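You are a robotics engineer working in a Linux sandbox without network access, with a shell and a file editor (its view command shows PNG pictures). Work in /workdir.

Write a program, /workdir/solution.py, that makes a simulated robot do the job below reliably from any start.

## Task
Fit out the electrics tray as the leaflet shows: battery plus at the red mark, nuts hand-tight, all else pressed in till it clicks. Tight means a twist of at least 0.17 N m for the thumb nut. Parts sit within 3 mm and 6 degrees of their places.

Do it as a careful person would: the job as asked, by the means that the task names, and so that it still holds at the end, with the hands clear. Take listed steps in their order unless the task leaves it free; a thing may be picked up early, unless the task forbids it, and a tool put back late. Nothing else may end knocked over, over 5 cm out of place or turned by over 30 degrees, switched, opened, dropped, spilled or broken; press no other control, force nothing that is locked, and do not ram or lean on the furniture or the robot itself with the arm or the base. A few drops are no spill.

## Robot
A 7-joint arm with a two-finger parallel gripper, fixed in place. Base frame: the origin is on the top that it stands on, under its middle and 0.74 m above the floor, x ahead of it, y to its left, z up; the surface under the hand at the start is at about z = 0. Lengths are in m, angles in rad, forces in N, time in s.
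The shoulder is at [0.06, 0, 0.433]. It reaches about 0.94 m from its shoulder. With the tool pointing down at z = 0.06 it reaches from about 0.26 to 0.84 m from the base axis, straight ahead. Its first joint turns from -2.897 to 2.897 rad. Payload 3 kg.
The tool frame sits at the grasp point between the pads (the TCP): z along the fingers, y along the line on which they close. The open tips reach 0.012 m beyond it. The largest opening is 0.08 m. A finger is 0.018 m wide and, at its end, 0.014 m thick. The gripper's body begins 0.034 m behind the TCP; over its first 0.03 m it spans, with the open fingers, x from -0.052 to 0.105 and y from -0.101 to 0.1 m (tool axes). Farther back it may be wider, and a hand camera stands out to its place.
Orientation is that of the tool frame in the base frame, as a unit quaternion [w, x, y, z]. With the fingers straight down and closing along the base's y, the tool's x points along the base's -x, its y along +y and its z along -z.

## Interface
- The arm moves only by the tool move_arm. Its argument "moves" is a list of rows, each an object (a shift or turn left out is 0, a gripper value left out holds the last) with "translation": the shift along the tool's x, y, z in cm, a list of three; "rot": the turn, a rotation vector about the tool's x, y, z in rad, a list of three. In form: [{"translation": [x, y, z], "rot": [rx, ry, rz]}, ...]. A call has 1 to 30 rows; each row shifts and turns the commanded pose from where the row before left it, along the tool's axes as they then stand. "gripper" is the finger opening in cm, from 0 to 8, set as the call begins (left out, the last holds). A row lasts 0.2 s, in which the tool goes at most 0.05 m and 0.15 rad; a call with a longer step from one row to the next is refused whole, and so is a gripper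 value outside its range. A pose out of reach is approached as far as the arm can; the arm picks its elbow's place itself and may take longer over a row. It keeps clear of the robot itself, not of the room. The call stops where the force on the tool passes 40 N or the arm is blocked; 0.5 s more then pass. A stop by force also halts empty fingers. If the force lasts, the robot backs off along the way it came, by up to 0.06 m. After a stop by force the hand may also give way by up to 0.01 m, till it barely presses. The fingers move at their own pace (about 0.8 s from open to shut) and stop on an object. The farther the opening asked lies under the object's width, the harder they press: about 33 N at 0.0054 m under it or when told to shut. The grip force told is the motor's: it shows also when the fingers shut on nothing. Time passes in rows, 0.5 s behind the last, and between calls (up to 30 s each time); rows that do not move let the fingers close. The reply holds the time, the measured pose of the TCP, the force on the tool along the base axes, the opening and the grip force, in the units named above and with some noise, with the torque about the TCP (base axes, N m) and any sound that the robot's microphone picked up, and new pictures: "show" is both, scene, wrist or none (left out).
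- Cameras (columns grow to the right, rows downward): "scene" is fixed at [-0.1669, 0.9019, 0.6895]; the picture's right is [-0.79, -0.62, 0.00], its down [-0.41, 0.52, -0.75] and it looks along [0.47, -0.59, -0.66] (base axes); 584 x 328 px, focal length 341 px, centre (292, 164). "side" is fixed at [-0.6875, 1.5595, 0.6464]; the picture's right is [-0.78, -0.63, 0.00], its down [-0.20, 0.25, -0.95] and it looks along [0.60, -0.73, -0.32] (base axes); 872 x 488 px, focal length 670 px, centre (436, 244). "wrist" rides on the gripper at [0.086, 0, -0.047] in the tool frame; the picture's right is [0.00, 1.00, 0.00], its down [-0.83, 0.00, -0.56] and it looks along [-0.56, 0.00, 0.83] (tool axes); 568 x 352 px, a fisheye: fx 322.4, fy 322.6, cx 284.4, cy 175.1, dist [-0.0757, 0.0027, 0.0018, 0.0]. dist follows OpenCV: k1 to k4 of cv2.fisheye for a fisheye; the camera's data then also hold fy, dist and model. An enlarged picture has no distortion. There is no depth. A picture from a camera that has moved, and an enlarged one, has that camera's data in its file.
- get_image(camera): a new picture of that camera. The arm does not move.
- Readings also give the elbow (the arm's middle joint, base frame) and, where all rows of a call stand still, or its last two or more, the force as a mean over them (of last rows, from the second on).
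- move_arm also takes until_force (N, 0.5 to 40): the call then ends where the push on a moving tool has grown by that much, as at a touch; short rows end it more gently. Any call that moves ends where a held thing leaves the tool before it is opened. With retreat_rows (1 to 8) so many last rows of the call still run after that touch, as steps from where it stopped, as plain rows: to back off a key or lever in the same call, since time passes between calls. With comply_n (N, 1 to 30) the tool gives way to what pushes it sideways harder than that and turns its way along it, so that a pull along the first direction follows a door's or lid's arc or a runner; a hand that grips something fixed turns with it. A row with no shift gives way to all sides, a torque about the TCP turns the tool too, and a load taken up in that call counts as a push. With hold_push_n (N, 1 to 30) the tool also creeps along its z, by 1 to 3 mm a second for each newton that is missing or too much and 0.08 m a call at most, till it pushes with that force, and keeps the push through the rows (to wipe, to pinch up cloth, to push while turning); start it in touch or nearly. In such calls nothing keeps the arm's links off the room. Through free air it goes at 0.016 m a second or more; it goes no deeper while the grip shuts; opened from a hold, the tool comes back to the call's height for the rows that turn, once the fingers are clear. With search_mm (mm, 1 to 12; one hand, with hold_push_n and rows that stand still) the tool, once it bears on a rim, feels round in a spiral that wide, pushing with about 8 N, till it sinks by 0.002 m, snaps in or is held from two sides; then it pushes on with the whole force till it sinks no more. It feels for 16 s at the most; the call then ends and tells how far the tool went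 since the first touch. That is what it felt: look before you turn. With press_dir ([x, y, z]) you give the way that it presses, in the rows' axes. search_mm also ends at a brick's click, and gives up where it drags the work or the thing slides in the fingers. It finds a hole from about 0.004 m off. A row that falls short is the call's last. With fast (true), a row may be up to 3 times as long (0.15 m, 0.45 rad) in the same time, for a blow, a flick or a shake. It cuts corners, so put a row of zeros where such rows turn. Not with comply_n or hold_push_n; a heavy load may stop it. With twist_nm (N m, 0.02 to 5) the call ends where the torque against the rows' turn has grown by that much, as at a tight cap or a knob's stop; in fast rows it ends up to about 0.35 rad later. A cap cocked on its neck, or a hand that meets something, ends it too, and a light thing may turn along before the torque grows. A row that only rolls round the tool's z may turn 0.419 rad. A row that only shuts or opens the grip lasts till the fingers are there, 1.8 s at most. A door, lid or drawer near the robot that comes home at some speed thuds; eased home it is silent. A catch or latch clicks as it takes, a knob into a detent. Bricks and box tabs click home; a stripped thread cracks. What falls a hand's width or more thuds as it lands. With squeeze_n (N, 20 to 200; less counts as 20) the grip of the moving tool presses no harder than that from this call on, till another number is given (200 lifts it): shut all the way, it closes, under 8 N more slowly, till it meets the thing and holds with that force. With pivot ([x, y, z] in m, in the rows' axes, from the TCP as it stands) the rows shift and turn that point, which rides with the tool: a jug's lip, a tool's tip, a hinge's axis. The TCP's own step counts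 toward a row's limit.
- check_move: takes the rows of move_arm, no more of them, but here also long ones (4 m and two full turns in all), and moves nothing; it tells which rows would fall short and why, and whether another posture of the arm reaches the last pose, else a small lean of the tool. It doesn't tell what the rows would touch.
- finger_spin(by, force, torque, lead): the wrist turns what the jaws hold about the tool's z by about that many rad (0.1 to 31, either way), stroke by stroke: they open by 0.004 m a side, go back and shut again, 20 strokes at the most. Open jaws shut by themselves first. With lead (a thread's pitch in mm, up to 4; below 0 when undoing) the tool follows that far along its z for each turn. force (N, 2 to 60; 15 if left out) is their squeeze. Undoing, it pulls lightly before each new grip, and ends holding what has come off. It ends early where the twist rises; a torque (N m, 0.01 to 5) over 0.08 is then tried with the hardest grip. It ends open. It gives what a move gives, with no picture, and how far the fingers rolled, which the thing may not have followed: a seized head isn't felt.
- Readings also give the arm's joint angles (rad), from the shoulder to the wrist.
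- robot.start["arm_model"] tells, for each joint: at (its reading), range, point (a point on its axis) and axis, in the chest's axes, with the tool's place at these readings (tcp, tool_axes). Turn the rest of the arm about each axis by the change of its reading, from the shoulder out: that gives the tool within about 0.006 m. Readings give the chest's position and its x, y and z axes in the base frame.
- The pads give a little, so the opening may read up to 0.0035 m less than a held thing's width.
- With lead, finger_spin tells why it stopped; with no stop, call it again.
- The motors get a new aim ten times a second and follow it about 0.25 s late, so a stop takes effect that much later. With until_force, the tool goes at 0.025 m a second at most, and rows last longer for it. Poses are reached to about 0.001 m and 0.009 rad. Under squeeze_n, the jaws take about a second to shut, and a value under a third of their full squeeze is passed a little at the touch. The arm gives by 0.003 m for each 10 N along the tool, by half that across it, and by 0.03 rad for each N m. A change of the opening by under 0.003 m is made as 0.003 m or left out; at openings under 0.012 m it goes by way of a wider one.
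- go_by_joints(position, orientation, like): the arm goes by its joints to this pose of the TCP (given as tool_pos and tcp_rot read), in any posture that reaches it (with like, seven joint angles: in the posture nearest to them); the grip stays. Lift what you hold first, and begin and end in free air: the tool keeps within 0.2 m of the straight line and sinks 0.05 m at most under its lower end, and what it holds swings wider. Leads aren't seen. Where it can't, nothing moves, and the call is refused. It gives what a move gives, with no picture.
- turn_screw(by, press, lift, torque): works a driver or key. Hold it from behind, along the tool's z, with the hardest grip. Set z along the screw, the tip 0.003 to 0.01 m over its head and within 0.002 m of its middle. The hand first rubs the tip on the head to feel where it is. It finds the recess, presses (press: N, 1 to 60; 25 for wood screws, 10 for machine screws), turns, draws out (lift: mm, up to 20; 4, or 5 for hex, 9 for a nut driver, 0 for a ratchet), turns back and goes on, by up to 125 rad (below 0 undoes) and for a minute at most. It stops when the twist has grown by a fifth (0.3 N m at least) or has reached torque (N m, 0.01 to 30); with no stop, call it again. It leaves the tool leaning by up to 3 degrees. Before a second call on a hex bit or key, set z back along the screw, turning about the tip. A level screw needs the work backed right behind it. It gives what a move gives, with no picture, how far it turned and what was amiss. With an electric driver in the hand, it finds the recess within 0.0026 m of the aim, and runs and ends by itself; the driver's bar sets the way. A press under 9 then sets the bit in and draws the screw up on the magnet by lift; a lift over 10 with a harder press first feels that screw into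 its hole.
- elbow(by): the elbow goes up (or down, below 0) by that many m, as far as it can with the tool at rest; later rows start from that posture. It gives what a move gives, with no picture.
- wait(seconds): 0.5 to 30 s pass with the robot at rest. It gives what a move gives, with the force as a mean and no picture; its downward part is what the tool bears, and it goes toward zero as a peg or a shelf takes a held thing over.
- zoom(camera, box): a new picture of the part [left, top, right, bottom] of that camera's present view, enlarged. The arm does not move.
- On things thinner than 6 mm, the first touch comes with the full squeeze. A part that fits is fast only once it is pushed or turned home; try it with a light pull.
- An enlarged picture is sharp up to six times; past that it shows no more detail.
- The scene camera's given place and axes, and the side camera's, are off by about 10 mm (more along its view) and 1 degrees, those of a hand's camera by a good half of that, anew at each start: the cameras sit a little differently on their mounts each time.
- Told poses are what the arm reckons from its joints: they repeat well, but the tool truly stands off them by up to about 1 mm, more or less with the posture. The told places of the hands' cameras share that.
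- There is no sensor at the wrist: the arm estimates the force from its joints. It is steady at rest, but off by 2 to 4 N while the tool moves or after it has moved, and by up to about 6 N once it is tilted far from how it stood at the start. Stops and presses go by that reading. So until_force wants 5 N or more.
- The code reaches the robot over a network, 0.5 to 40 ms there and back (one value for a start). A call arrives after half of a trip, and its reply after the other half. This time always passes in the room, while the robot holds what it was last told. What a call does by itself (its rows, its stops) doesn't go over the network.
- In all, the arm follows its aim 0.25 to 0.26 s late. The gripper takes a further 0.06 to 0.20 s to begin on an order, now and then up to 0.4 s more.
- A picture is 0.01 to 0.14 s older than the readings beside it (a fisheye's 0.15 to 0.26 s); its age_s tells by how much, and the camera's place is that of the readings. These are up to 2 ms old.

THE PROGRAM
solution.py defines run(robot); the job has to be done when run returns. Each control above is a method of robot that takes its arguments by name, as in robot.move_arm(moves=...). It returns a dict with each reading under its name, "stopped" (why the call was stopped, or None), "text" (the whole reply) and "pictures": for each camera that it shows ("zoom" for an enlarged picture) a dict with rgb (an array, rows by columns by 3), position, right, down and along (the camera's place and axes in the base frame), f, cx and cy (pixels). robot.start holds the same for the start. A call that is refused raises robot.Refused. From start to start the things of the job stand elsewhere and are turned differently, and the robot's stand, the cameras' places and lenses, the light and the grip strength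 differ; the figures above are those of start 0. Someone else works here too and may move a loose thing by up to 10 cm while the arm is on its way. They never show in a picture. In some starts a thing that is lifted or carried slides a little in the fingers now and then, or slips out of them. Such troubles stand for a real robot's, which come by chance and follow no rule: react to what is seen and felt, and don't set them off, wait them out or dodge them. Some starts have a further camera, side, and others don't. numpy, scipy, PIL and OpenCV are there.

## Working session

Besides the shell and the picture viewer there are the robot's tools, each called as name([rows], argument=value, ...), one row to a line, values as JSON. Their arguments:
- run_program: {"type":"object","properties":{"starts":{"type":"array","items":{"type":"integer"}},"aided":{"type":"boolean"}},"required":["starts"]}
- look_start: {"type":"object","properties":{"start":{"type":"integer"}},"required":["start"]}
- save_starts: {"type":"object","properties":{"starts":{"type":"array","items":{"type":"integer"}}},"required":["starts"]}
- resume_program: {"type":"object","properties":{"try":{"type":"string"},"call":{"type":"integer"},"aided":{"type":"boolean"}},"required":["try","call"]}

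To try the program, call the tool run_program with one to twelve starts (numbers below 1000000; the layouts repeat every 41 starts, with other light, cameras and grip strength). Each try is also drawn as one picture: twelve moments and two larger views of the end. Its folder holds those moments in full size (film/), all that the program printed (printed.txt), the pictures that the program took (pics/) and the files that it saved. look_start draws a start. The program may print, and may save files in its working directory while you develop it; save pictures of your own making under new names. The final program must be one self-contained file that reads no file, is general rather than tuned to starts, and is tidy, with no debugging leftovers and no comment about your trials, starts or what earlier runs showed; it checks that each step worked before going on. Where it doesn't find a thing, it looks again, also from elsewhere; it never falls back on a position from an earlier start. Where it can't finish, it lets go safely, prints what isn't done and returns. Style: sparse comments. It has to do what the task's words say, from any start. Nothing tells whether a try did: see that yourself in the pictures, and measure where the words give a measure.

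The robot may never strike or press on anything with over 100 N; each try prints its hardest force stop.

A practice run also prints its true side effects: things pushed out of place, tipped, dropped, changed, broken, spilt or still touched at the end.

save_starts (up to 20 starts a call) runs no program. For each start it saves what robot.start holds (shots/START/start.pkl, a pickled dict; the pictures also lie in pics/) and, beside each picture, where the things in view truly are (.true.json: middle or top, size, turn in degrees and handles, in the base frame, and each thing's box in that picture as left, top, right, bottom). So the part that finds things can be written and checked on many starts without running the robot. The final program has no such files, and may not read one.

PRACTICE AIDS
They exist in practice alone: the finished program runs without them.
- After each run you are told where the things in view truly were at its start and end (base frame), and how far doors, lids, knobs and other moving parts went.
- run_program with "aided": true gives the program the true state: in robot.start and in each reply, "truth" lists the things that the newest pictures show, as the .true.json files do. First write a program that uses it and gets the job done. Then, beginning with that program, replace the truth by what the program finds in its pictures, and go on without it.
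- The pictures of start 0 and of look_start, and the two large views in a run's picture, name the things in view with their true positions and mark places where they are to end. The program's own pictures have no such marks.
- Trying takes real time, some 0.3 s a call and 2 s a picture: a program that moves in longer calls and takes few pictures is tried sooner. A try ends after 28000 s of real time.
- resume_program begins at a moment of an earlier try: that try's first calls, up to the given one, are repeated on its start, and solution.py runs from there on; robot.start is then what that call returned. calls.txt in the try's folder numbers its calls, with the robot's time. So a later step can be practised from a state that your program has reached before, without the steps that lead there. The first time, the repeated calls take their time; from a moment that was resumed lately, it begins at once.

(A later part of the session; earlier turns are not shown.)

```bash
cd /workdir; cat src/80_fitter.py src/90_run.py; cat dev/spy.py dev/resume.py dev/build.sh
```

```text
# ---------------------------------------------------------------- handling the parts

PRESS = 24.0
TIGHT = 0.27


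def flush(kind, G):
    """The grip once the closing fingers have turned the part onto its faces."""
    held = inv(G)
    R = held[:3, :3]
    faces = np.r_[R.T, -R.T]
    if kind.round:
        across = unit(EYE[1] - R[:, 2] * R[1, 2])
        faces = np.array([R[:, 2], -R[:, 2], across])
    face = faces[faces[:, 1].argmax()]
    held = moved(held, np.r_[0, 0, 0, unit(np.cross(face, EYE[1])) * angle_between(face, EYE[1])], kind.centre)
    reach = carry(held, kind.corners)[:, 1]
    return inv(shifted(held, -EYE[1] * (reach.max() + reach.min()) / 2))


def breadth(kind, G):
    return np.ptp(carry(inv(G), kind.corners)[:, 1])


class Fitter(Lookout):
    def __init__(self, robot):
        super().__init__(robot)
        self.parts = [Part(kind) for kind in STOCK]
        self.seats = seats()
        self.held = None
        self.surveys = 0

    def opening(self, P, width, way, obstacles, length=HOVER):
        """How far to open the fingers round a part: as wide as the room beside it bears."""
        least = passage(P[None], width, way, obstacles, length=length)[0]
        for spare in (6, 4.5, 3.2, 2.2, 1.5):
            if passage(P[None], width, way, obstacles, length=length, spare=spare)[0] <= max(least + 0.1, tightness(spare)):
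                break
        return min(width + 2 * spare, 80)

    def hover(self, P, way=UP, height=HOVER, extra=0.0):
        """Goes to where the tool can come straight down on P from, or up to extra higher; returns the lower place."""
        A = shifted(P, way * height)
        for more in (extra, extra / 2, 0) if extra else [0]:
            L = shifted(A, UP * more)
            q = self.posture(P, [A, L], self.fixed)[0]
            if q is not None and (not more or min(self.gaps(q[None])) > 8):
                close = norm(L[:3, 3] - self.arm.T[:3, 3]) < 25 and abs(q - self.arm.q).max() < 0.3
                if not close:
                    self.travel(L, q)
                elif not self.arm.line(L, 10):
                    raise Trouble('the arm was stopped on its way')
                return A
        raise Trouble('a place is out of reach')

    def descend(self, P, way=UP, near=5.0, past=0.0):
        """Comes down on P, the last part slowly; returns how far it is left short."""
        stop = shifted(P, way * near)
        if self.arm.feel(stop, 7, 4) > 1.5:
            return norm(P[:3, 3] - self.arm.T[:3, 3])
        return self.arm.feel(shifted(P, self.arm.trim(stop) - way * past), 5.5, 1.0) - past

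    def withdraw(self, way=UP, far=HOVER):
        self.arm.aim = self.arm.told
        self.arm.nudge(way * far, 8)

    def sighted(self, part):
        """Looks at the part once more from where the hand is; tells whether it lies as thought."""
        kind, T = part.kind, part.T
        view = self.look(kind.middle(T) + CORNERS * (kind.radius + 20) * (1, 1, 0.4), 0.3 + kind.radius / 400)
        find = self.refit(part, [view], T)
        part.sure = bool(find and find.share > 0.55 and difference(kind, find.T, T) < 4 + kind.radius / 20)
        if part.sure:
            self.note(part, find, True)
        return part.sure

    def pick(self, plan):
        part, kind, arm = plan.part, plan.part.kind, self.arm
        obstacles = self.around(part)
        arm.grip(self.opening(plan.P, plan.width, plan.way, obstacles))
        self.hover(plan.P, plan.way, extra=0.7 * kind.radius)
        before = part.T
        if not self.sighted(part):
            return False
        turn = part.T[:3, :3] @ before[:3, :3].T
        if kind.round:
            turn = spin(np.cross(before[:3, 2], part.T[:3, 2]))
            part.T = kind.placed(turn @ before[:3, :3], kind.middle(part.T))
        P = part.T @ plan.G
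        costs = passage(np.array([plan.P, P]), plan.width, plan.way, obstacles)
        if costs[1] > costs[0] + 2.5:
            part.failed += [plan.P] * int(difference(kind, part.T, before) < 0.7)
            return False
        part.failed.append(P)
        part.sure = False
        arm.line(shifted(P, plan.way * HOVER), 10)
        short = self.descend(P, plan.way)
        if short > 2.2:
            self.withdraw(plan.way, HOVER - min(short, 20))
            raise Trouble('the fingers met something beside the ' + kind.name)
        if short:
            arm.nudge(UP * 0.4)
        opening, G = arm.width, inv(part.T) @ pose(arm.T[:3, 3], arm.T[:3, :3])
        arm.grip(0)
        G = flush(kind, G)
        if not -4.2 < arm.width - breadth(kind, G) < 2 + 4 * (not plan.flush) or arm.width < 0.9:
            arm.grip(opening)
            self.withdraw(plan.way)
            raise Trouble('the fingers missed the ' + kind.name)
        self.held, part.G, part.T, self.load = part, G, None, kind.boxes.at(inv(G))
        arm.feel(shifted(arm.goal, plan.way * 12), 9 + 5 * (kind is BATTERY), 2)
        self.withdraw(plan.way, HOVER - 8)
        self.check_hold()
        part.failed = []
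        return True

    def check_hold(self):
        part = self.held
        if self.arm.width < max(breadth(part.kind, part.G) - 6, 0.9):
            part.last = part.kind.middle(self.arm.T @ inv(part.G)) * (1, 1, 0) + UP * 15
            self.held, self.load = None, Boxes()
            raise Trouble('the %s slipped from the fingers' % part.kind.name)

    def look_at_load(self, points=(), loose=False):
        part = self.held
        kind = part.kind
        self.check_hold()
        corners = carry(self.arm.T @ inv(part.G), kind.centre + (kind.corners - kind.centre) * 1.3)
        view = self.look(np.r_[corners, np.reshape(points, (-1, 3))], 0.28 + kind.radius / 600)
        part.G, share = self.in_hand(view, part, part.G, loose)
        self.load = kind.boxes.at(inv(part.G))
        return view

    def release(self, T):
        part, arm = self.held, self.arm
        arm.grip(self.opening(arm.T, max(breadth(part.kind, part.G), 6), UP, self.around(part)))
        self.held, self.load = None, Boxes()
        part.T, part.last, part.sure = T, part.kind.middle(T), True
        self.withdraw(far=HOVER + 0.5 * part.kind.radius)

    def set_down(self, end, seat):
        part, arm = self.held, self.arm
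        T = self.free_spot(part, end, part.G, breadth(part.kind, part.G), arm.T[:3, 3], seat)
        self.hover(T @ part.G, height=20)
        self.look_at_load(T[:3, 3] + CORNERS * (20, 20, 0))
        P = T @ part.G
        if clearance(fingers(arm.width, arm.width + 12) + HAND, P, GROUND).min() < -0.5:
            P = pose(P[:3, 3], arm.T[:3, :3])
            P = shifted(P, UP * (part.kind.lowest(T) - part.kind.lowest(P @ inv(part.G))))
        arm.line(shifted(P, UP * 20), 10)
        self.descend(P, near=4, past=2.5)
        self.check_hold()
        arm.nudge(UP * 0.3)
        part.moves += 1
        self.release(pose((arm.T @ inv(part.G))[:3, 3] * (1, 1, 0) + UP * T[2, 3], T[:3, :3]))

    def align_seat(self, seat, view):
        """A cap's seat goes with the battery."""
        if seat.kind in (RED_CAP, BLACK_CAP):
            battery = self.parts[0]
            patch = Patch(view, seat.T[:3, 3], 90, 'grey', 0.3, self.boxes(battery) + self.load.at(self.arm.T), 'red')
            T = fit(BATTERY.shape, [patch], battery.T, [0.8, 0.8, 0.3, 1e-5, 1e-5, 0.01], (2, 1.5, 1, 0.7))
            post = carry(T, [(-40 if seat.kind is RED_CAP else 40, -9, 0)])[0]
            seat.T[:2, 3] = post[:2]

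    def insert(self, end, seat):
        """Puts the held part into its seat; tells whether the grip allowed that."""
        part, arm = self.held, self.arm
        kind, height = part.kind, seat.entry + 12 - end[2, 3]
        room = self.seat_costs(part, seat, part.G[None])[2]
        width = np.array([breadth(kind, part.G)])
        planned = room((end @ part.G)[None], width)[0]
        self.hover(end @ part.G, height=height)
        before = seat.T[:3, 3].copy()
        view = self.look_at_load(before * (1, 1, 0) + UP * seat.entry + CORNERS * (kind.radius + 20) * (1, 1, 0))
        self.align_seat(seat, view)
        end = shifted(end, seat.T[:3, 3] - before)
        P = end @ part.G
        if room(P[None], width)[0] > min(planned + 2.5, 16):
            return False
        arm.line(shifted(P, UP * height), 10)
        arm.sounds.clear()
        home = end[2, 3] < seat.T[2, 3] + 0.1
        short = self.descend(P, near=height - 9, past=2.0 * home)
        self.check_hold()
        if short > (4.5 if seat.clicks and home else 2.0):
            self.search(P, seat)
        elif home and seat.clicks and not arm.sounds:
            arm.line(shifted(arm.goal, -UP * 11), 1.0, until_force=PRESS - 6)
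        if home:
            arm.aim = arm.told
            arm.nudge(UP * 0.2)
        T = arm.T @ inv(part.G)
        if T[2, 3] > seat.entry - 1.5:
            self.withdraw(far=12)
            return False
        seat.clicked = any('snap' in sound or 'click' in sound for sound in arm.sounds)
        self.release(pose(T[:3, 3] if home else seat.T[:3, 3] + UP * 1.5, spin(np.cross(end[:3, 2], UP)) @ end[:3, :3]))
        return True

    def search(self, P, seat):
        """Feels round for the way in."""
        arm = self.arm
        arm.aim = arm.told
        arm.line(arm.goal, hold_push_n=10, search_mm=3.5, press_dir=(-arm.T[2, :3]).tolist())

    def deliver(self, seat, plan=None):
        part = self.held
        for attempt in range(4):
            if not plan:
                plan = self.ending(part, part.G, breadth(part.kind, part.G), seat if attempt < 3 else None)
            if plan.cost == np.inf:
                plan = Plan(end=level_with(part.kind, self.arm.T @ inv(part.G))[0], seat=None)
                plan.end = shifted(plan.end, -part.kind.middle(plan.end) * (1, 1, 0) - UP * part.kind.lowest(plan.end))
            if not plan.seat:
                return self.set_down(plan.end, seat)
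            if self.insert(plan.end, seat):
                return
            plan = None

    def push(self, plan):
        part, arm = plan.part, self.arm
        arm.grip(0)
        self.hover(plan.P, plan.way)
        before = part.kind.middle(part.T)
        part.failed.append(plan.P)
        part.sure = False
        if self.descend(plan.P, plan.way) > 2.5:
            self.withdraw(plan.way, 20)
            raise Trouble('the fingers met something beside the ' + part.kind.name)
        arm.nudge(UP * 0.4 * arm.stopped)
        start = arm.T[:3, 3]
        arm.feel(shifted(arm.goal, plan.push), 10, 3)
        part.T = shifted(part.T, unit(plan.push) * max(norm(arm.T[:3, 3] - start) - 2.5, 0))
        part.last = part.kind.middle(part.T)
        arm.nudge(-unit(plan.push) * 3)
        self.withdraw(plan.way if passage(arm.T[None], 0, UP, self.around(part), spare=0)[0] > 3 else UP)

    def upright_over(self, point, width, part):
        """The easiest pose of the tool, fingers down, at a point."""
        P = pose(point, tool(around(24)))
        costs = 0.15 * norm(P[:, :3, 0] - self.arm.T[:3, 0]) + passage(P, width, UP, self.around(part), spare=0)
        best, _ = cheapest(costs, [lambda i: self.strain(P[i])])
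        if best is None:
            raise Trouble('there is no room over the ' + part.kind.name)
        return P[best]

    def press(self, part, seat):
        """Presses a part home with shut fingers; tells whether it went all the way."""
        arm, kind = self.arm, part.kind
        top = seat.T[:3, 3] + UP * (kind.height + TIP)
        raised = max(carry(part.T, kind.corners)[:, 2].max() + TIP - top[2], 0)
        arm.sounds.clear()
        P = self.upright_over(top, 0, part)
        arm.grip(0)
        self.hover(P, height=raised + 15)
        arm.line(shifted(P, UP * (raised + 3)), 5)
        for _ in range(2):
            arm.line(shifted(P, -UP * 10), 1.0, until_force=PRESS)
            left = arm.T[2, 3] - top[2]
            if left < 1.0 or arm.sounds:
                break
        seat.clicked |= any('snap' in sound or 'click' in sound for sound in arm.sounds)
        self.withdraw(far=HOVER + 0.5 * kind.radius)
        part.T = pose(seat.T[:3, 3] + UP * max(left, 0), spin(np.cross(part.T[:3, 2], UP)) @ part.T[:3, :3])
        return abs(left) < 1.5

    def screw(self, seat, angle, torque):
        """Turns a nut down its stud; returns how far, and whether it came to the torque."""
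        part, arm = seat.part, self.arm
        P = self.upright_over(part.T[:3, 3] + UP * (6.5 + TIP), 33, part)
        arm.grip(34)
        self.hover(P, height=18)
        self.look(seat.T[:3, 3] + CORNERS * (45, 45, 0))
        if self.descend(P) > 2:
            self.withdraw(far=15)
            raise Trouble('the fingers met something beside a nut')
        height = arm.T[2, 3]
        rolled, tight = arm.twirl(angle, torque)
        part.T = shifted(part.T, UP * (arm.T[2, 3] - height))
        self.withdraw()
        return rolled, tight

    def tighten(self, seats):
        """Runs both nuts down before either is made tight, so that the bar stays level."""
        for seat in seats:
            self.screw(seat, 31, 0.05)
        for seat in seats[::-1]:
            self.screw(seat, 15, 0.05)
        firm = 0
        for seat in seats * 4:
            rolled, tight = self.screw(seat, 15, TIGHT)
            firm = (firm + 1 if rolled < 1 else 1) * tight
            if firm == 2:
                return
        raise Trouble('the nuts did not come tight')

    def finish(self, part, seat):
        """Sees to a part that has entered its seat."""
        pressed = False
        if seat.clicks and not seat.clicked:
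            pressed = self.press(part, seat)
            if not self.sighted(part):
                self.inspect(part)
        if part.T is not None and seat.has(part.T) and (seat.clicked or pressed or not seat.clicks):
            part.seat, seat.part = seat, part

    def advance(self, seat):
        """Takes one step towards filling the seat."""
        if self.held:
            return self.deliver(seat if self.held.kind is seat.kind else None)
        parts = [part for part in self.parts if part.kind is seat.kind and not part.seat]
        part = min(parts, key=lambda p: 9e3 if p.T is None else norm(p.T[:3, 3] - seat.T[:3, 3]) + 150 * len(p.failed) - 400 * (p.moves > 0))
        if part.T is None:
            return self.hunt(part)
        if not part.sure:
            return self.inspect(part)
        if seat.takes(part.T) and seat.tries < 3:
            seat.tries += 1
            return self.finish(part, seat)
        plan = self.next_step(part, seat)
        if plan.cost == np.inf:
            part.sure = False
            raise Trouble('there is no way to take hold of the ' + part.kind.name)
        if not plan.part.sure:
            self.inspect(plan.part)
        elif plan.push is not None:
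            self.push(plan)
        elif self.pick(plan):
            if not plan.flush:
                self.look_at_load(loose=True)
            self.deliver(seat if plan.part is part else None, plan if plan.flush else None)
            if part.T is not None and seat.takes(part.T):
                seat.tries = 0
                self.sighted(part)

    def fill(self, seat, setbacks=5):
        for _ in range(30):
            if seat.part or not setbacks:
                break
            try:
                self.advance(seat)
            except (Trouble, self.robot.Refused) as trouble:
                print('Setback:', trouble)
                setbacks -= 1
                self.recover()

    def recover(self):
        if self.held:
            try:
                self.check_hold()
            except Trouble:
                pass
        if min(self.gaps(self.arm.q[None])) < 6:
            self.withdraw(far=20)

    def prepare(self):
        self.find_tray()
        self.loose = ANYWHERE
        self.take_stock(self.calibrate())
        self.loose = Boxes()

    def work(self):
        self.prepare()
        for step in STEPS:
            seats = self.seats[step]
            for seat in seats + seats:
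                self.fill(seat)
            if not all(seat.part for seat in seats):
                raise Trouble('a step could not be finished')
            if seats[0].kind is NUT:
                self.tighten(seats)


STEPS = [slice(a, b) for a, b in zip((0, 6, 7, 10, 12, 13, 14, 16), (6, 7, 10, 12, 13, 14, 16, 18))]


def run(robot):
    fitter = Fitter(robot)
    try:
        fitter.work()
    except (Trouble, robot.Refused) as trouble:
        print('Stopped:', trouble)
    missing = [seat.kind.name for seat in fitter.seats if not seat.part]
    print('Not fitted: ' + ', '.join(missing) if missing else 'The tray is fitted out.')
    fitter.withdraw(far=80)

import pickle, time, traceback, sys as _sys
_run = run
def run(robot):
    LOG=open('log.txt','w'); S={'t':0,'n':0,'truth':[],'depth':0,'F':None,'views':[],'t0':time.time(),'cpu':time.process_time()}
    np.set_printoptions(precision=1,suppress=True,linewidth=200)
    def log(*a):
        LOG.write('%4d %4.0f %s%s\n'%(S['n'],S['t'],' '*S['depth'],' '.join(str(x) for x in a))); LOG.flush()
    known=('t:','tool_pos','tcp_rot','ft_force','wrist_torque','grip_width','finger_force','joint angles','elbow','chest position','chest axes','joints allow','mean force','stops so far')
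    class R:
        Refused=robot.Refused; start=robot.start
        def __getattr__(s,k):
            f=getattr(robot,k)
            def g(**kw):
                try: r=f(**kw)
                except robot.Refused as e: log('!refused',k,str(e)[:150]); raise
                S['n']+=1
                S['t']=r.get('t',S['t'])
                if r.get('truth'): S['truth']=r['truth']
                if k in('move_arm','go_by_joints','finger_spin'):
                    ex=[l[:130] for l in r['text'].split('\n') if l and not l.startswith(known)]
                    F=S['F']
                    if ex and F: log('.',k[:4],(F.arm.base@np.r_[np.array(r['tool_pos'])*1000,1])[:3],'F',np.array(r['ft_force']),'w%.1f'%(r['grip_width']*1000),[e.replace('the force on the tool changed by as much as was asked','UF').split('; the')[0] for e in ex])
                return r
            return g
    SHORT={'scooter battery':'battery','hold-down bar':'bar','five amp fuse':'5 A fuse','ten amp fuse':'10 A fuse','fifteen amp fuse':'15 A fuse','twenty amp fuse':'20 A fuse','thirty amp fuse':'30 A fuse','thumb nut':'thumb nut','terminal cap':'cap','square relay':'relay','ignition unit':'ignition unit','finned regulator':'regulator','round flasher':'flasher','fuse cover':'fuse cover'}
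    def mid(kind,T): return carry(T,[(kind.corners.min(0)+kind.corners.max(0))/2])[0]
    def tru(kind,T):
        F=S['F']; ts=[t for t in S['truth'] if SHORT.get(t['name'])==kind.name.replace('red ','').replace('black ','')]
        if not ts or T is None: return ''
        B=getattr(F,'true_base',None)
        if B is None:
            b=inv(F.nominal); a=np.round(np.arctan2(b[1,0],b[0,0])/(PI/4))*PI/4
            c=min([(285,280),(235,380),(470,68),(285,380),(285,180),(400,-4),(380,-235),(380,-285),(435,103)],key=lambda c:norm(b[:2,3]-c))
            B=F.true_base=inv(pose((*c,0),rot(2,a)))
        m=mid(kind,T); cs=[carry(B,[np.array(t['centre'])*1000])[0] for t in ts]; i=int(np.argmin(norm(np.array(cs)-m)))
        return 'ERR%s tilt %d/%d'%(m-cs[i],np.degrees(angle_between(T[:3,2],UP)),ts[i]['tilt'])
    def show(x):
        if isinstance(x,Part): return '<%s %s>'%(x.kind.name,None if x.T is None else mid(x.kind,x.T))
        if isinstance(x,Seat): return '[%s %d]'%(x.kind.name,x.T[0,3])
        if isinstance(x,Find): return 'Find(%s z%s %.2f %s) %s'%(mid(x.kind,x.T),x.T[:3,2].round(2).tolist(),x.share,'R' if x.resting else 'free',tru(x.kind,x.T))
        if isinstance(x,Plan):
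            if x.cost==np.inf and not hasattr(x,'end'): return 'Plan(none)'
            d=x.__dict__; return 'Plan(%.1f %s)'%(x.cost,' '.join([d['part'].kind.name if 'part' in d else '','P='+show(d['P']) if 'P' in d else '','push%s'%d['push'] if d.get('push') is not None else ('seat^%.0f'%(d['end'][2,3]-d['seat'].T[2,3]) if d.get('seat') else 'floor'),'w%.0f'%d['width'] if 'width' in d else '','' if d.get('flush',True) else 'SKEW']))
        if isinstance(x,np.ndarray) and x.shape==(4,4): return '%s/y%d,t%d'%(x[:3,3],np.degrees(np.arctan2(x[1,1],x[0,1]))-90,np.degrees(np.arccos(np.clip(-x[2,2],-1,1)))*np.sign(x[2,0]+1e-9))
        if isinstance(x,(float,np.floating)): return '%.2f'%x
        if isinstance(x,(tuple,)): return '('+','.join(show(y) for y in x)+')'
        if isinstance(x,(list,View,Boxes)): return '_'
        return str(x)
    def wrap(cls,name,before=True):
        f=getattr(cls,name)
        def g(self,*a,**k):
            args=' '.join(show(x) for x in a); t0=time.process_time()
            if before: log(name,args)
            S['depth']+=1
            try: r=f(self,*a,**k)
            except Exception as e: S['depth']-=1; log('!'+name,type(e).__name__,e); raise
            S['depth']-=1; dt=time.process_time()-t0
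            if not before or r is not None: log(('=' if before else name+' '+args+' ='),show(r),'(%.0fs cpu)'%dt if dt>3 and not before else '')
            return r
        setattr(cls,name,g)
    for n in 'pick insert set_down press screw push inspect hunt search finish recover release'.split(): wrap(Fitter,n)
    for n in 'next_step descend locate ending free_spot opening'.split(): wrap(Fitter,n,False)
    def world(F): return [(p.kind.name,p.T,bool(p.seat),p.sure) for p in F.parts]
    _look=Fitter.look; _hand=Fitter.in_hand; _sighted=Fitter.sighted; _seek=Fitter.seek; _zoom=Fitter.zoom; _refit=Fitter.refit
    def zoom(self,boxes):
        v=_zoom(self,boxes); v.id=len(S['views']); S['views'].append([v,None]); S['views'][-1][1]=dict(n=S['n'],world=world(self),tool=self.arm.T,truth=S['truth'],q=self.arm.q)
        if v.id>14:
            old=S['views'][v.id-14]; old[0]=pack(old[0])
        return v
    def pack(v):
        if isinstance(v,dict): return v
        d=dict(v.__dict__); d['rgb']=cv2.imencode('.jpg',v.rgb,[1,95,cv2.IMWRITE_JPEG_SAMPLING_FACTOR,cv2.IMWRITE_JPEG_SAMPLING_FACTOR_444])[1]; d['valid']=cv2.imencode('.png',v.valid)[1]; d['blockers']=(v.blockers.T,v.blockers.h); return d
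    def look(self,*a,**k):
        v=_look(self,*a,**k); d=self.arm.base@inv(self.nominal); m=v.middle
        S['views'][v.id][1].update(tool=self.arm.T,held=self.held and (self.held.kind.name,self.held.G))
        log('view',v.id,v.rgb.shape[:2],'drift',carry(d,[m])[0]-m,'tool',show(self.arm.T)); return v
    def in_hand(self,view,part,G,loose=False):
        G2,share=_hand(self,view,part,G,loose); k=part.kind; D=inv(G2)@G
        S['views'][view.id][1]['G2']=G2
        log('in_hand %.2f'%share,'shift',k.middle(inv(G2))-k.middle(inv(G)),'turn',np.degrees(spin_of(D[:3,:3])),'w%.1f'%self.arm.width,tru(k,self.arm.T@inv(G2))); return G2,share
    def sighted(self,part):
        T=part.T; S['last']=None; r=_sighted(self,part); f=S['last']
        if f: S['views'][-1][1]['find']=(part.kind.name,f.T)
        log('sighted',r,show(f),'moved %.1f'%difference(part.kind,f.T,T) if f else ''); return r
    def refit(self,*a,**k):
        S['last']=_refit(self,*a,**k); return S['last']
    def seek(self,part,views,region):
        t0=time.process_time(); S['note']=None; _seek(self,part,views,region); log('seek',part.kind.name,show(S['note']).split('ERR')[0],'%.0fs'%(time.process_time()-t0))
    _note=Fitter.note
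    def note(self,part,find,sure): S['note']=find; _note(self,part,find,sure)
    Fitter.look=look; Fitter.in_hand=in_hand; Fitter.sighted=sighted; Fitter.seek=seek; Fitter.zoom=zoom; Fitter.refit=refit; Fitter.note=note
    _init=Fitter.__init__
    def init(self,r): _init(self,r); S['F']=self
    Fitter.__init__=init
    _adv=Fitter.advance
    def advance(self,seat):
        st={k:v for k,v in self.__dict__.items() if k in('mount','correction','gains','nominal','lens')}
        st.update(world=world(self),n=S['n'],base=self.arm.base,start={k:robot.start[k] for k in('arm_model','chest position') if k in robot.start},held=self.held and (self.parts.index(self.held),self.held.G),seats=[self.parts.index(s.part) if s.part else None for s in self.seats])
        S.setdefault('states',[]).append(st)
        if time.time()-S['t0']>globals().get('LIMIT',4000): raise KeyboardInterrupt
        return _adv(self,seat)
    Fitter.advance=advance
    if 'STATE' in globals():
        st=STATE; S['n']=st['call']
        R.start={**st['start'],**robot.start,'pictures':{'wrist':st['lens']}}
        def prepare(F):
            for k in('mount','correction','gains','nominal'): setattr(F,k,st[k])
            F.arm.base=F.nominal; F.stand=STAND.at(F.nominal); F.fixed=GROUND+FITTINGS+ROOM+F.stand; F.arm.base=st['base']
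            for p,(name,T,seated,sure) in zip(F.parts,st['world']): p.T=T; p.sure=sure; p.last=None if T is None else p.kind.middle(T)
            for s,i in zip(F.seats,st['seats']):
                if i is not None: s.part=F.parts[i]; s.part.seat=s
            if st['held']: F.held=F.parts[st['held'][0]]; F.held.G=st['held'][1]; F.held.T=None; F.load=F.held.kind.boxes.at(inv(F.held.G))
            if 'EXPERIMENT' in globals():
                EXPERIMENT(F,log,S); raise KeyboardInterrupt
        Fitter.prepare=prepare
    if 'HOOK' in globals(): HOOK(S,log)
    try: _run(R())
    except KeyboardInterrupt: pass
    except BaseException: log(traceback.format_exc()); print(traceback.format_exc()[-600:])
    finally:
        print('robot %.0f s, real %.0f s, cpu %.0f s, calls %d'%(S['t'],time.time()-S['t0'],time.process_time()-S['cpu'],S['n']))
        pickle.dump(dict(views=[(pack(v),m) for v,m in S['views']],states=S.get('states',[])),open('spy.pkl','wb'))
# resume.py run call [experiment.py] : builds solution.py that goes on from that call
import sys,pickle,base64,os,glob,zlib,numpy as np
run,call=sys.argv[1],int(sys.argv[2])
D=pickle.load(open('/workdir/runs/%s/spy.pkl'%run,'rb'))
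st=dict([s for s in D['states'] if s['n']<=call+int(os.environ.get('SLACK',0))][-1]); st['call']=call
print('state of call',st['n'],'next',[s['n'] for s in D['states'] if s['n']>call][:2])
if st['n']<call:
    ms=[m for v,m in D['views'] if st['n']<m['n']<=call+int(os.environ.get('SLACK',0))]
    if ms:
        m=ms[-1]; st['world']=m['world']; st['held']=None
        if m.get('held'): st['held']=([i for i,w in enumerate(m['world']) if w[1] is None and w[0]==m['held'][0]][0],m.get('G2',m['held'][1]))
st['lens']=dict(st['lens']); st['lens']['rgb']=np.zeros_like(st['lens']['rgb'])
open('/tmp/state.py','w').write('\nimport pickle,base64,zlib\nSTATE=pickle.loads(zlib.decompress(base64.b64decode(%r)))\n'%base64.b64encode(zlib.compress(pickle.dumps(st))))
os.system('/workdir/dev/build.sh /tmp/state.py %s dev/spy.py'%' '.join(os.path.abspath(a) for a in sys.argv[3:]))
#!/bin/bash
# build.sh [extra files]: src/*.py + extras -> solution.py
cd /workdir; cat src/[0-9]*.py "$@" > solution.py; python3 -c "import ast;ast.parse(open('solution.py').read())"
```

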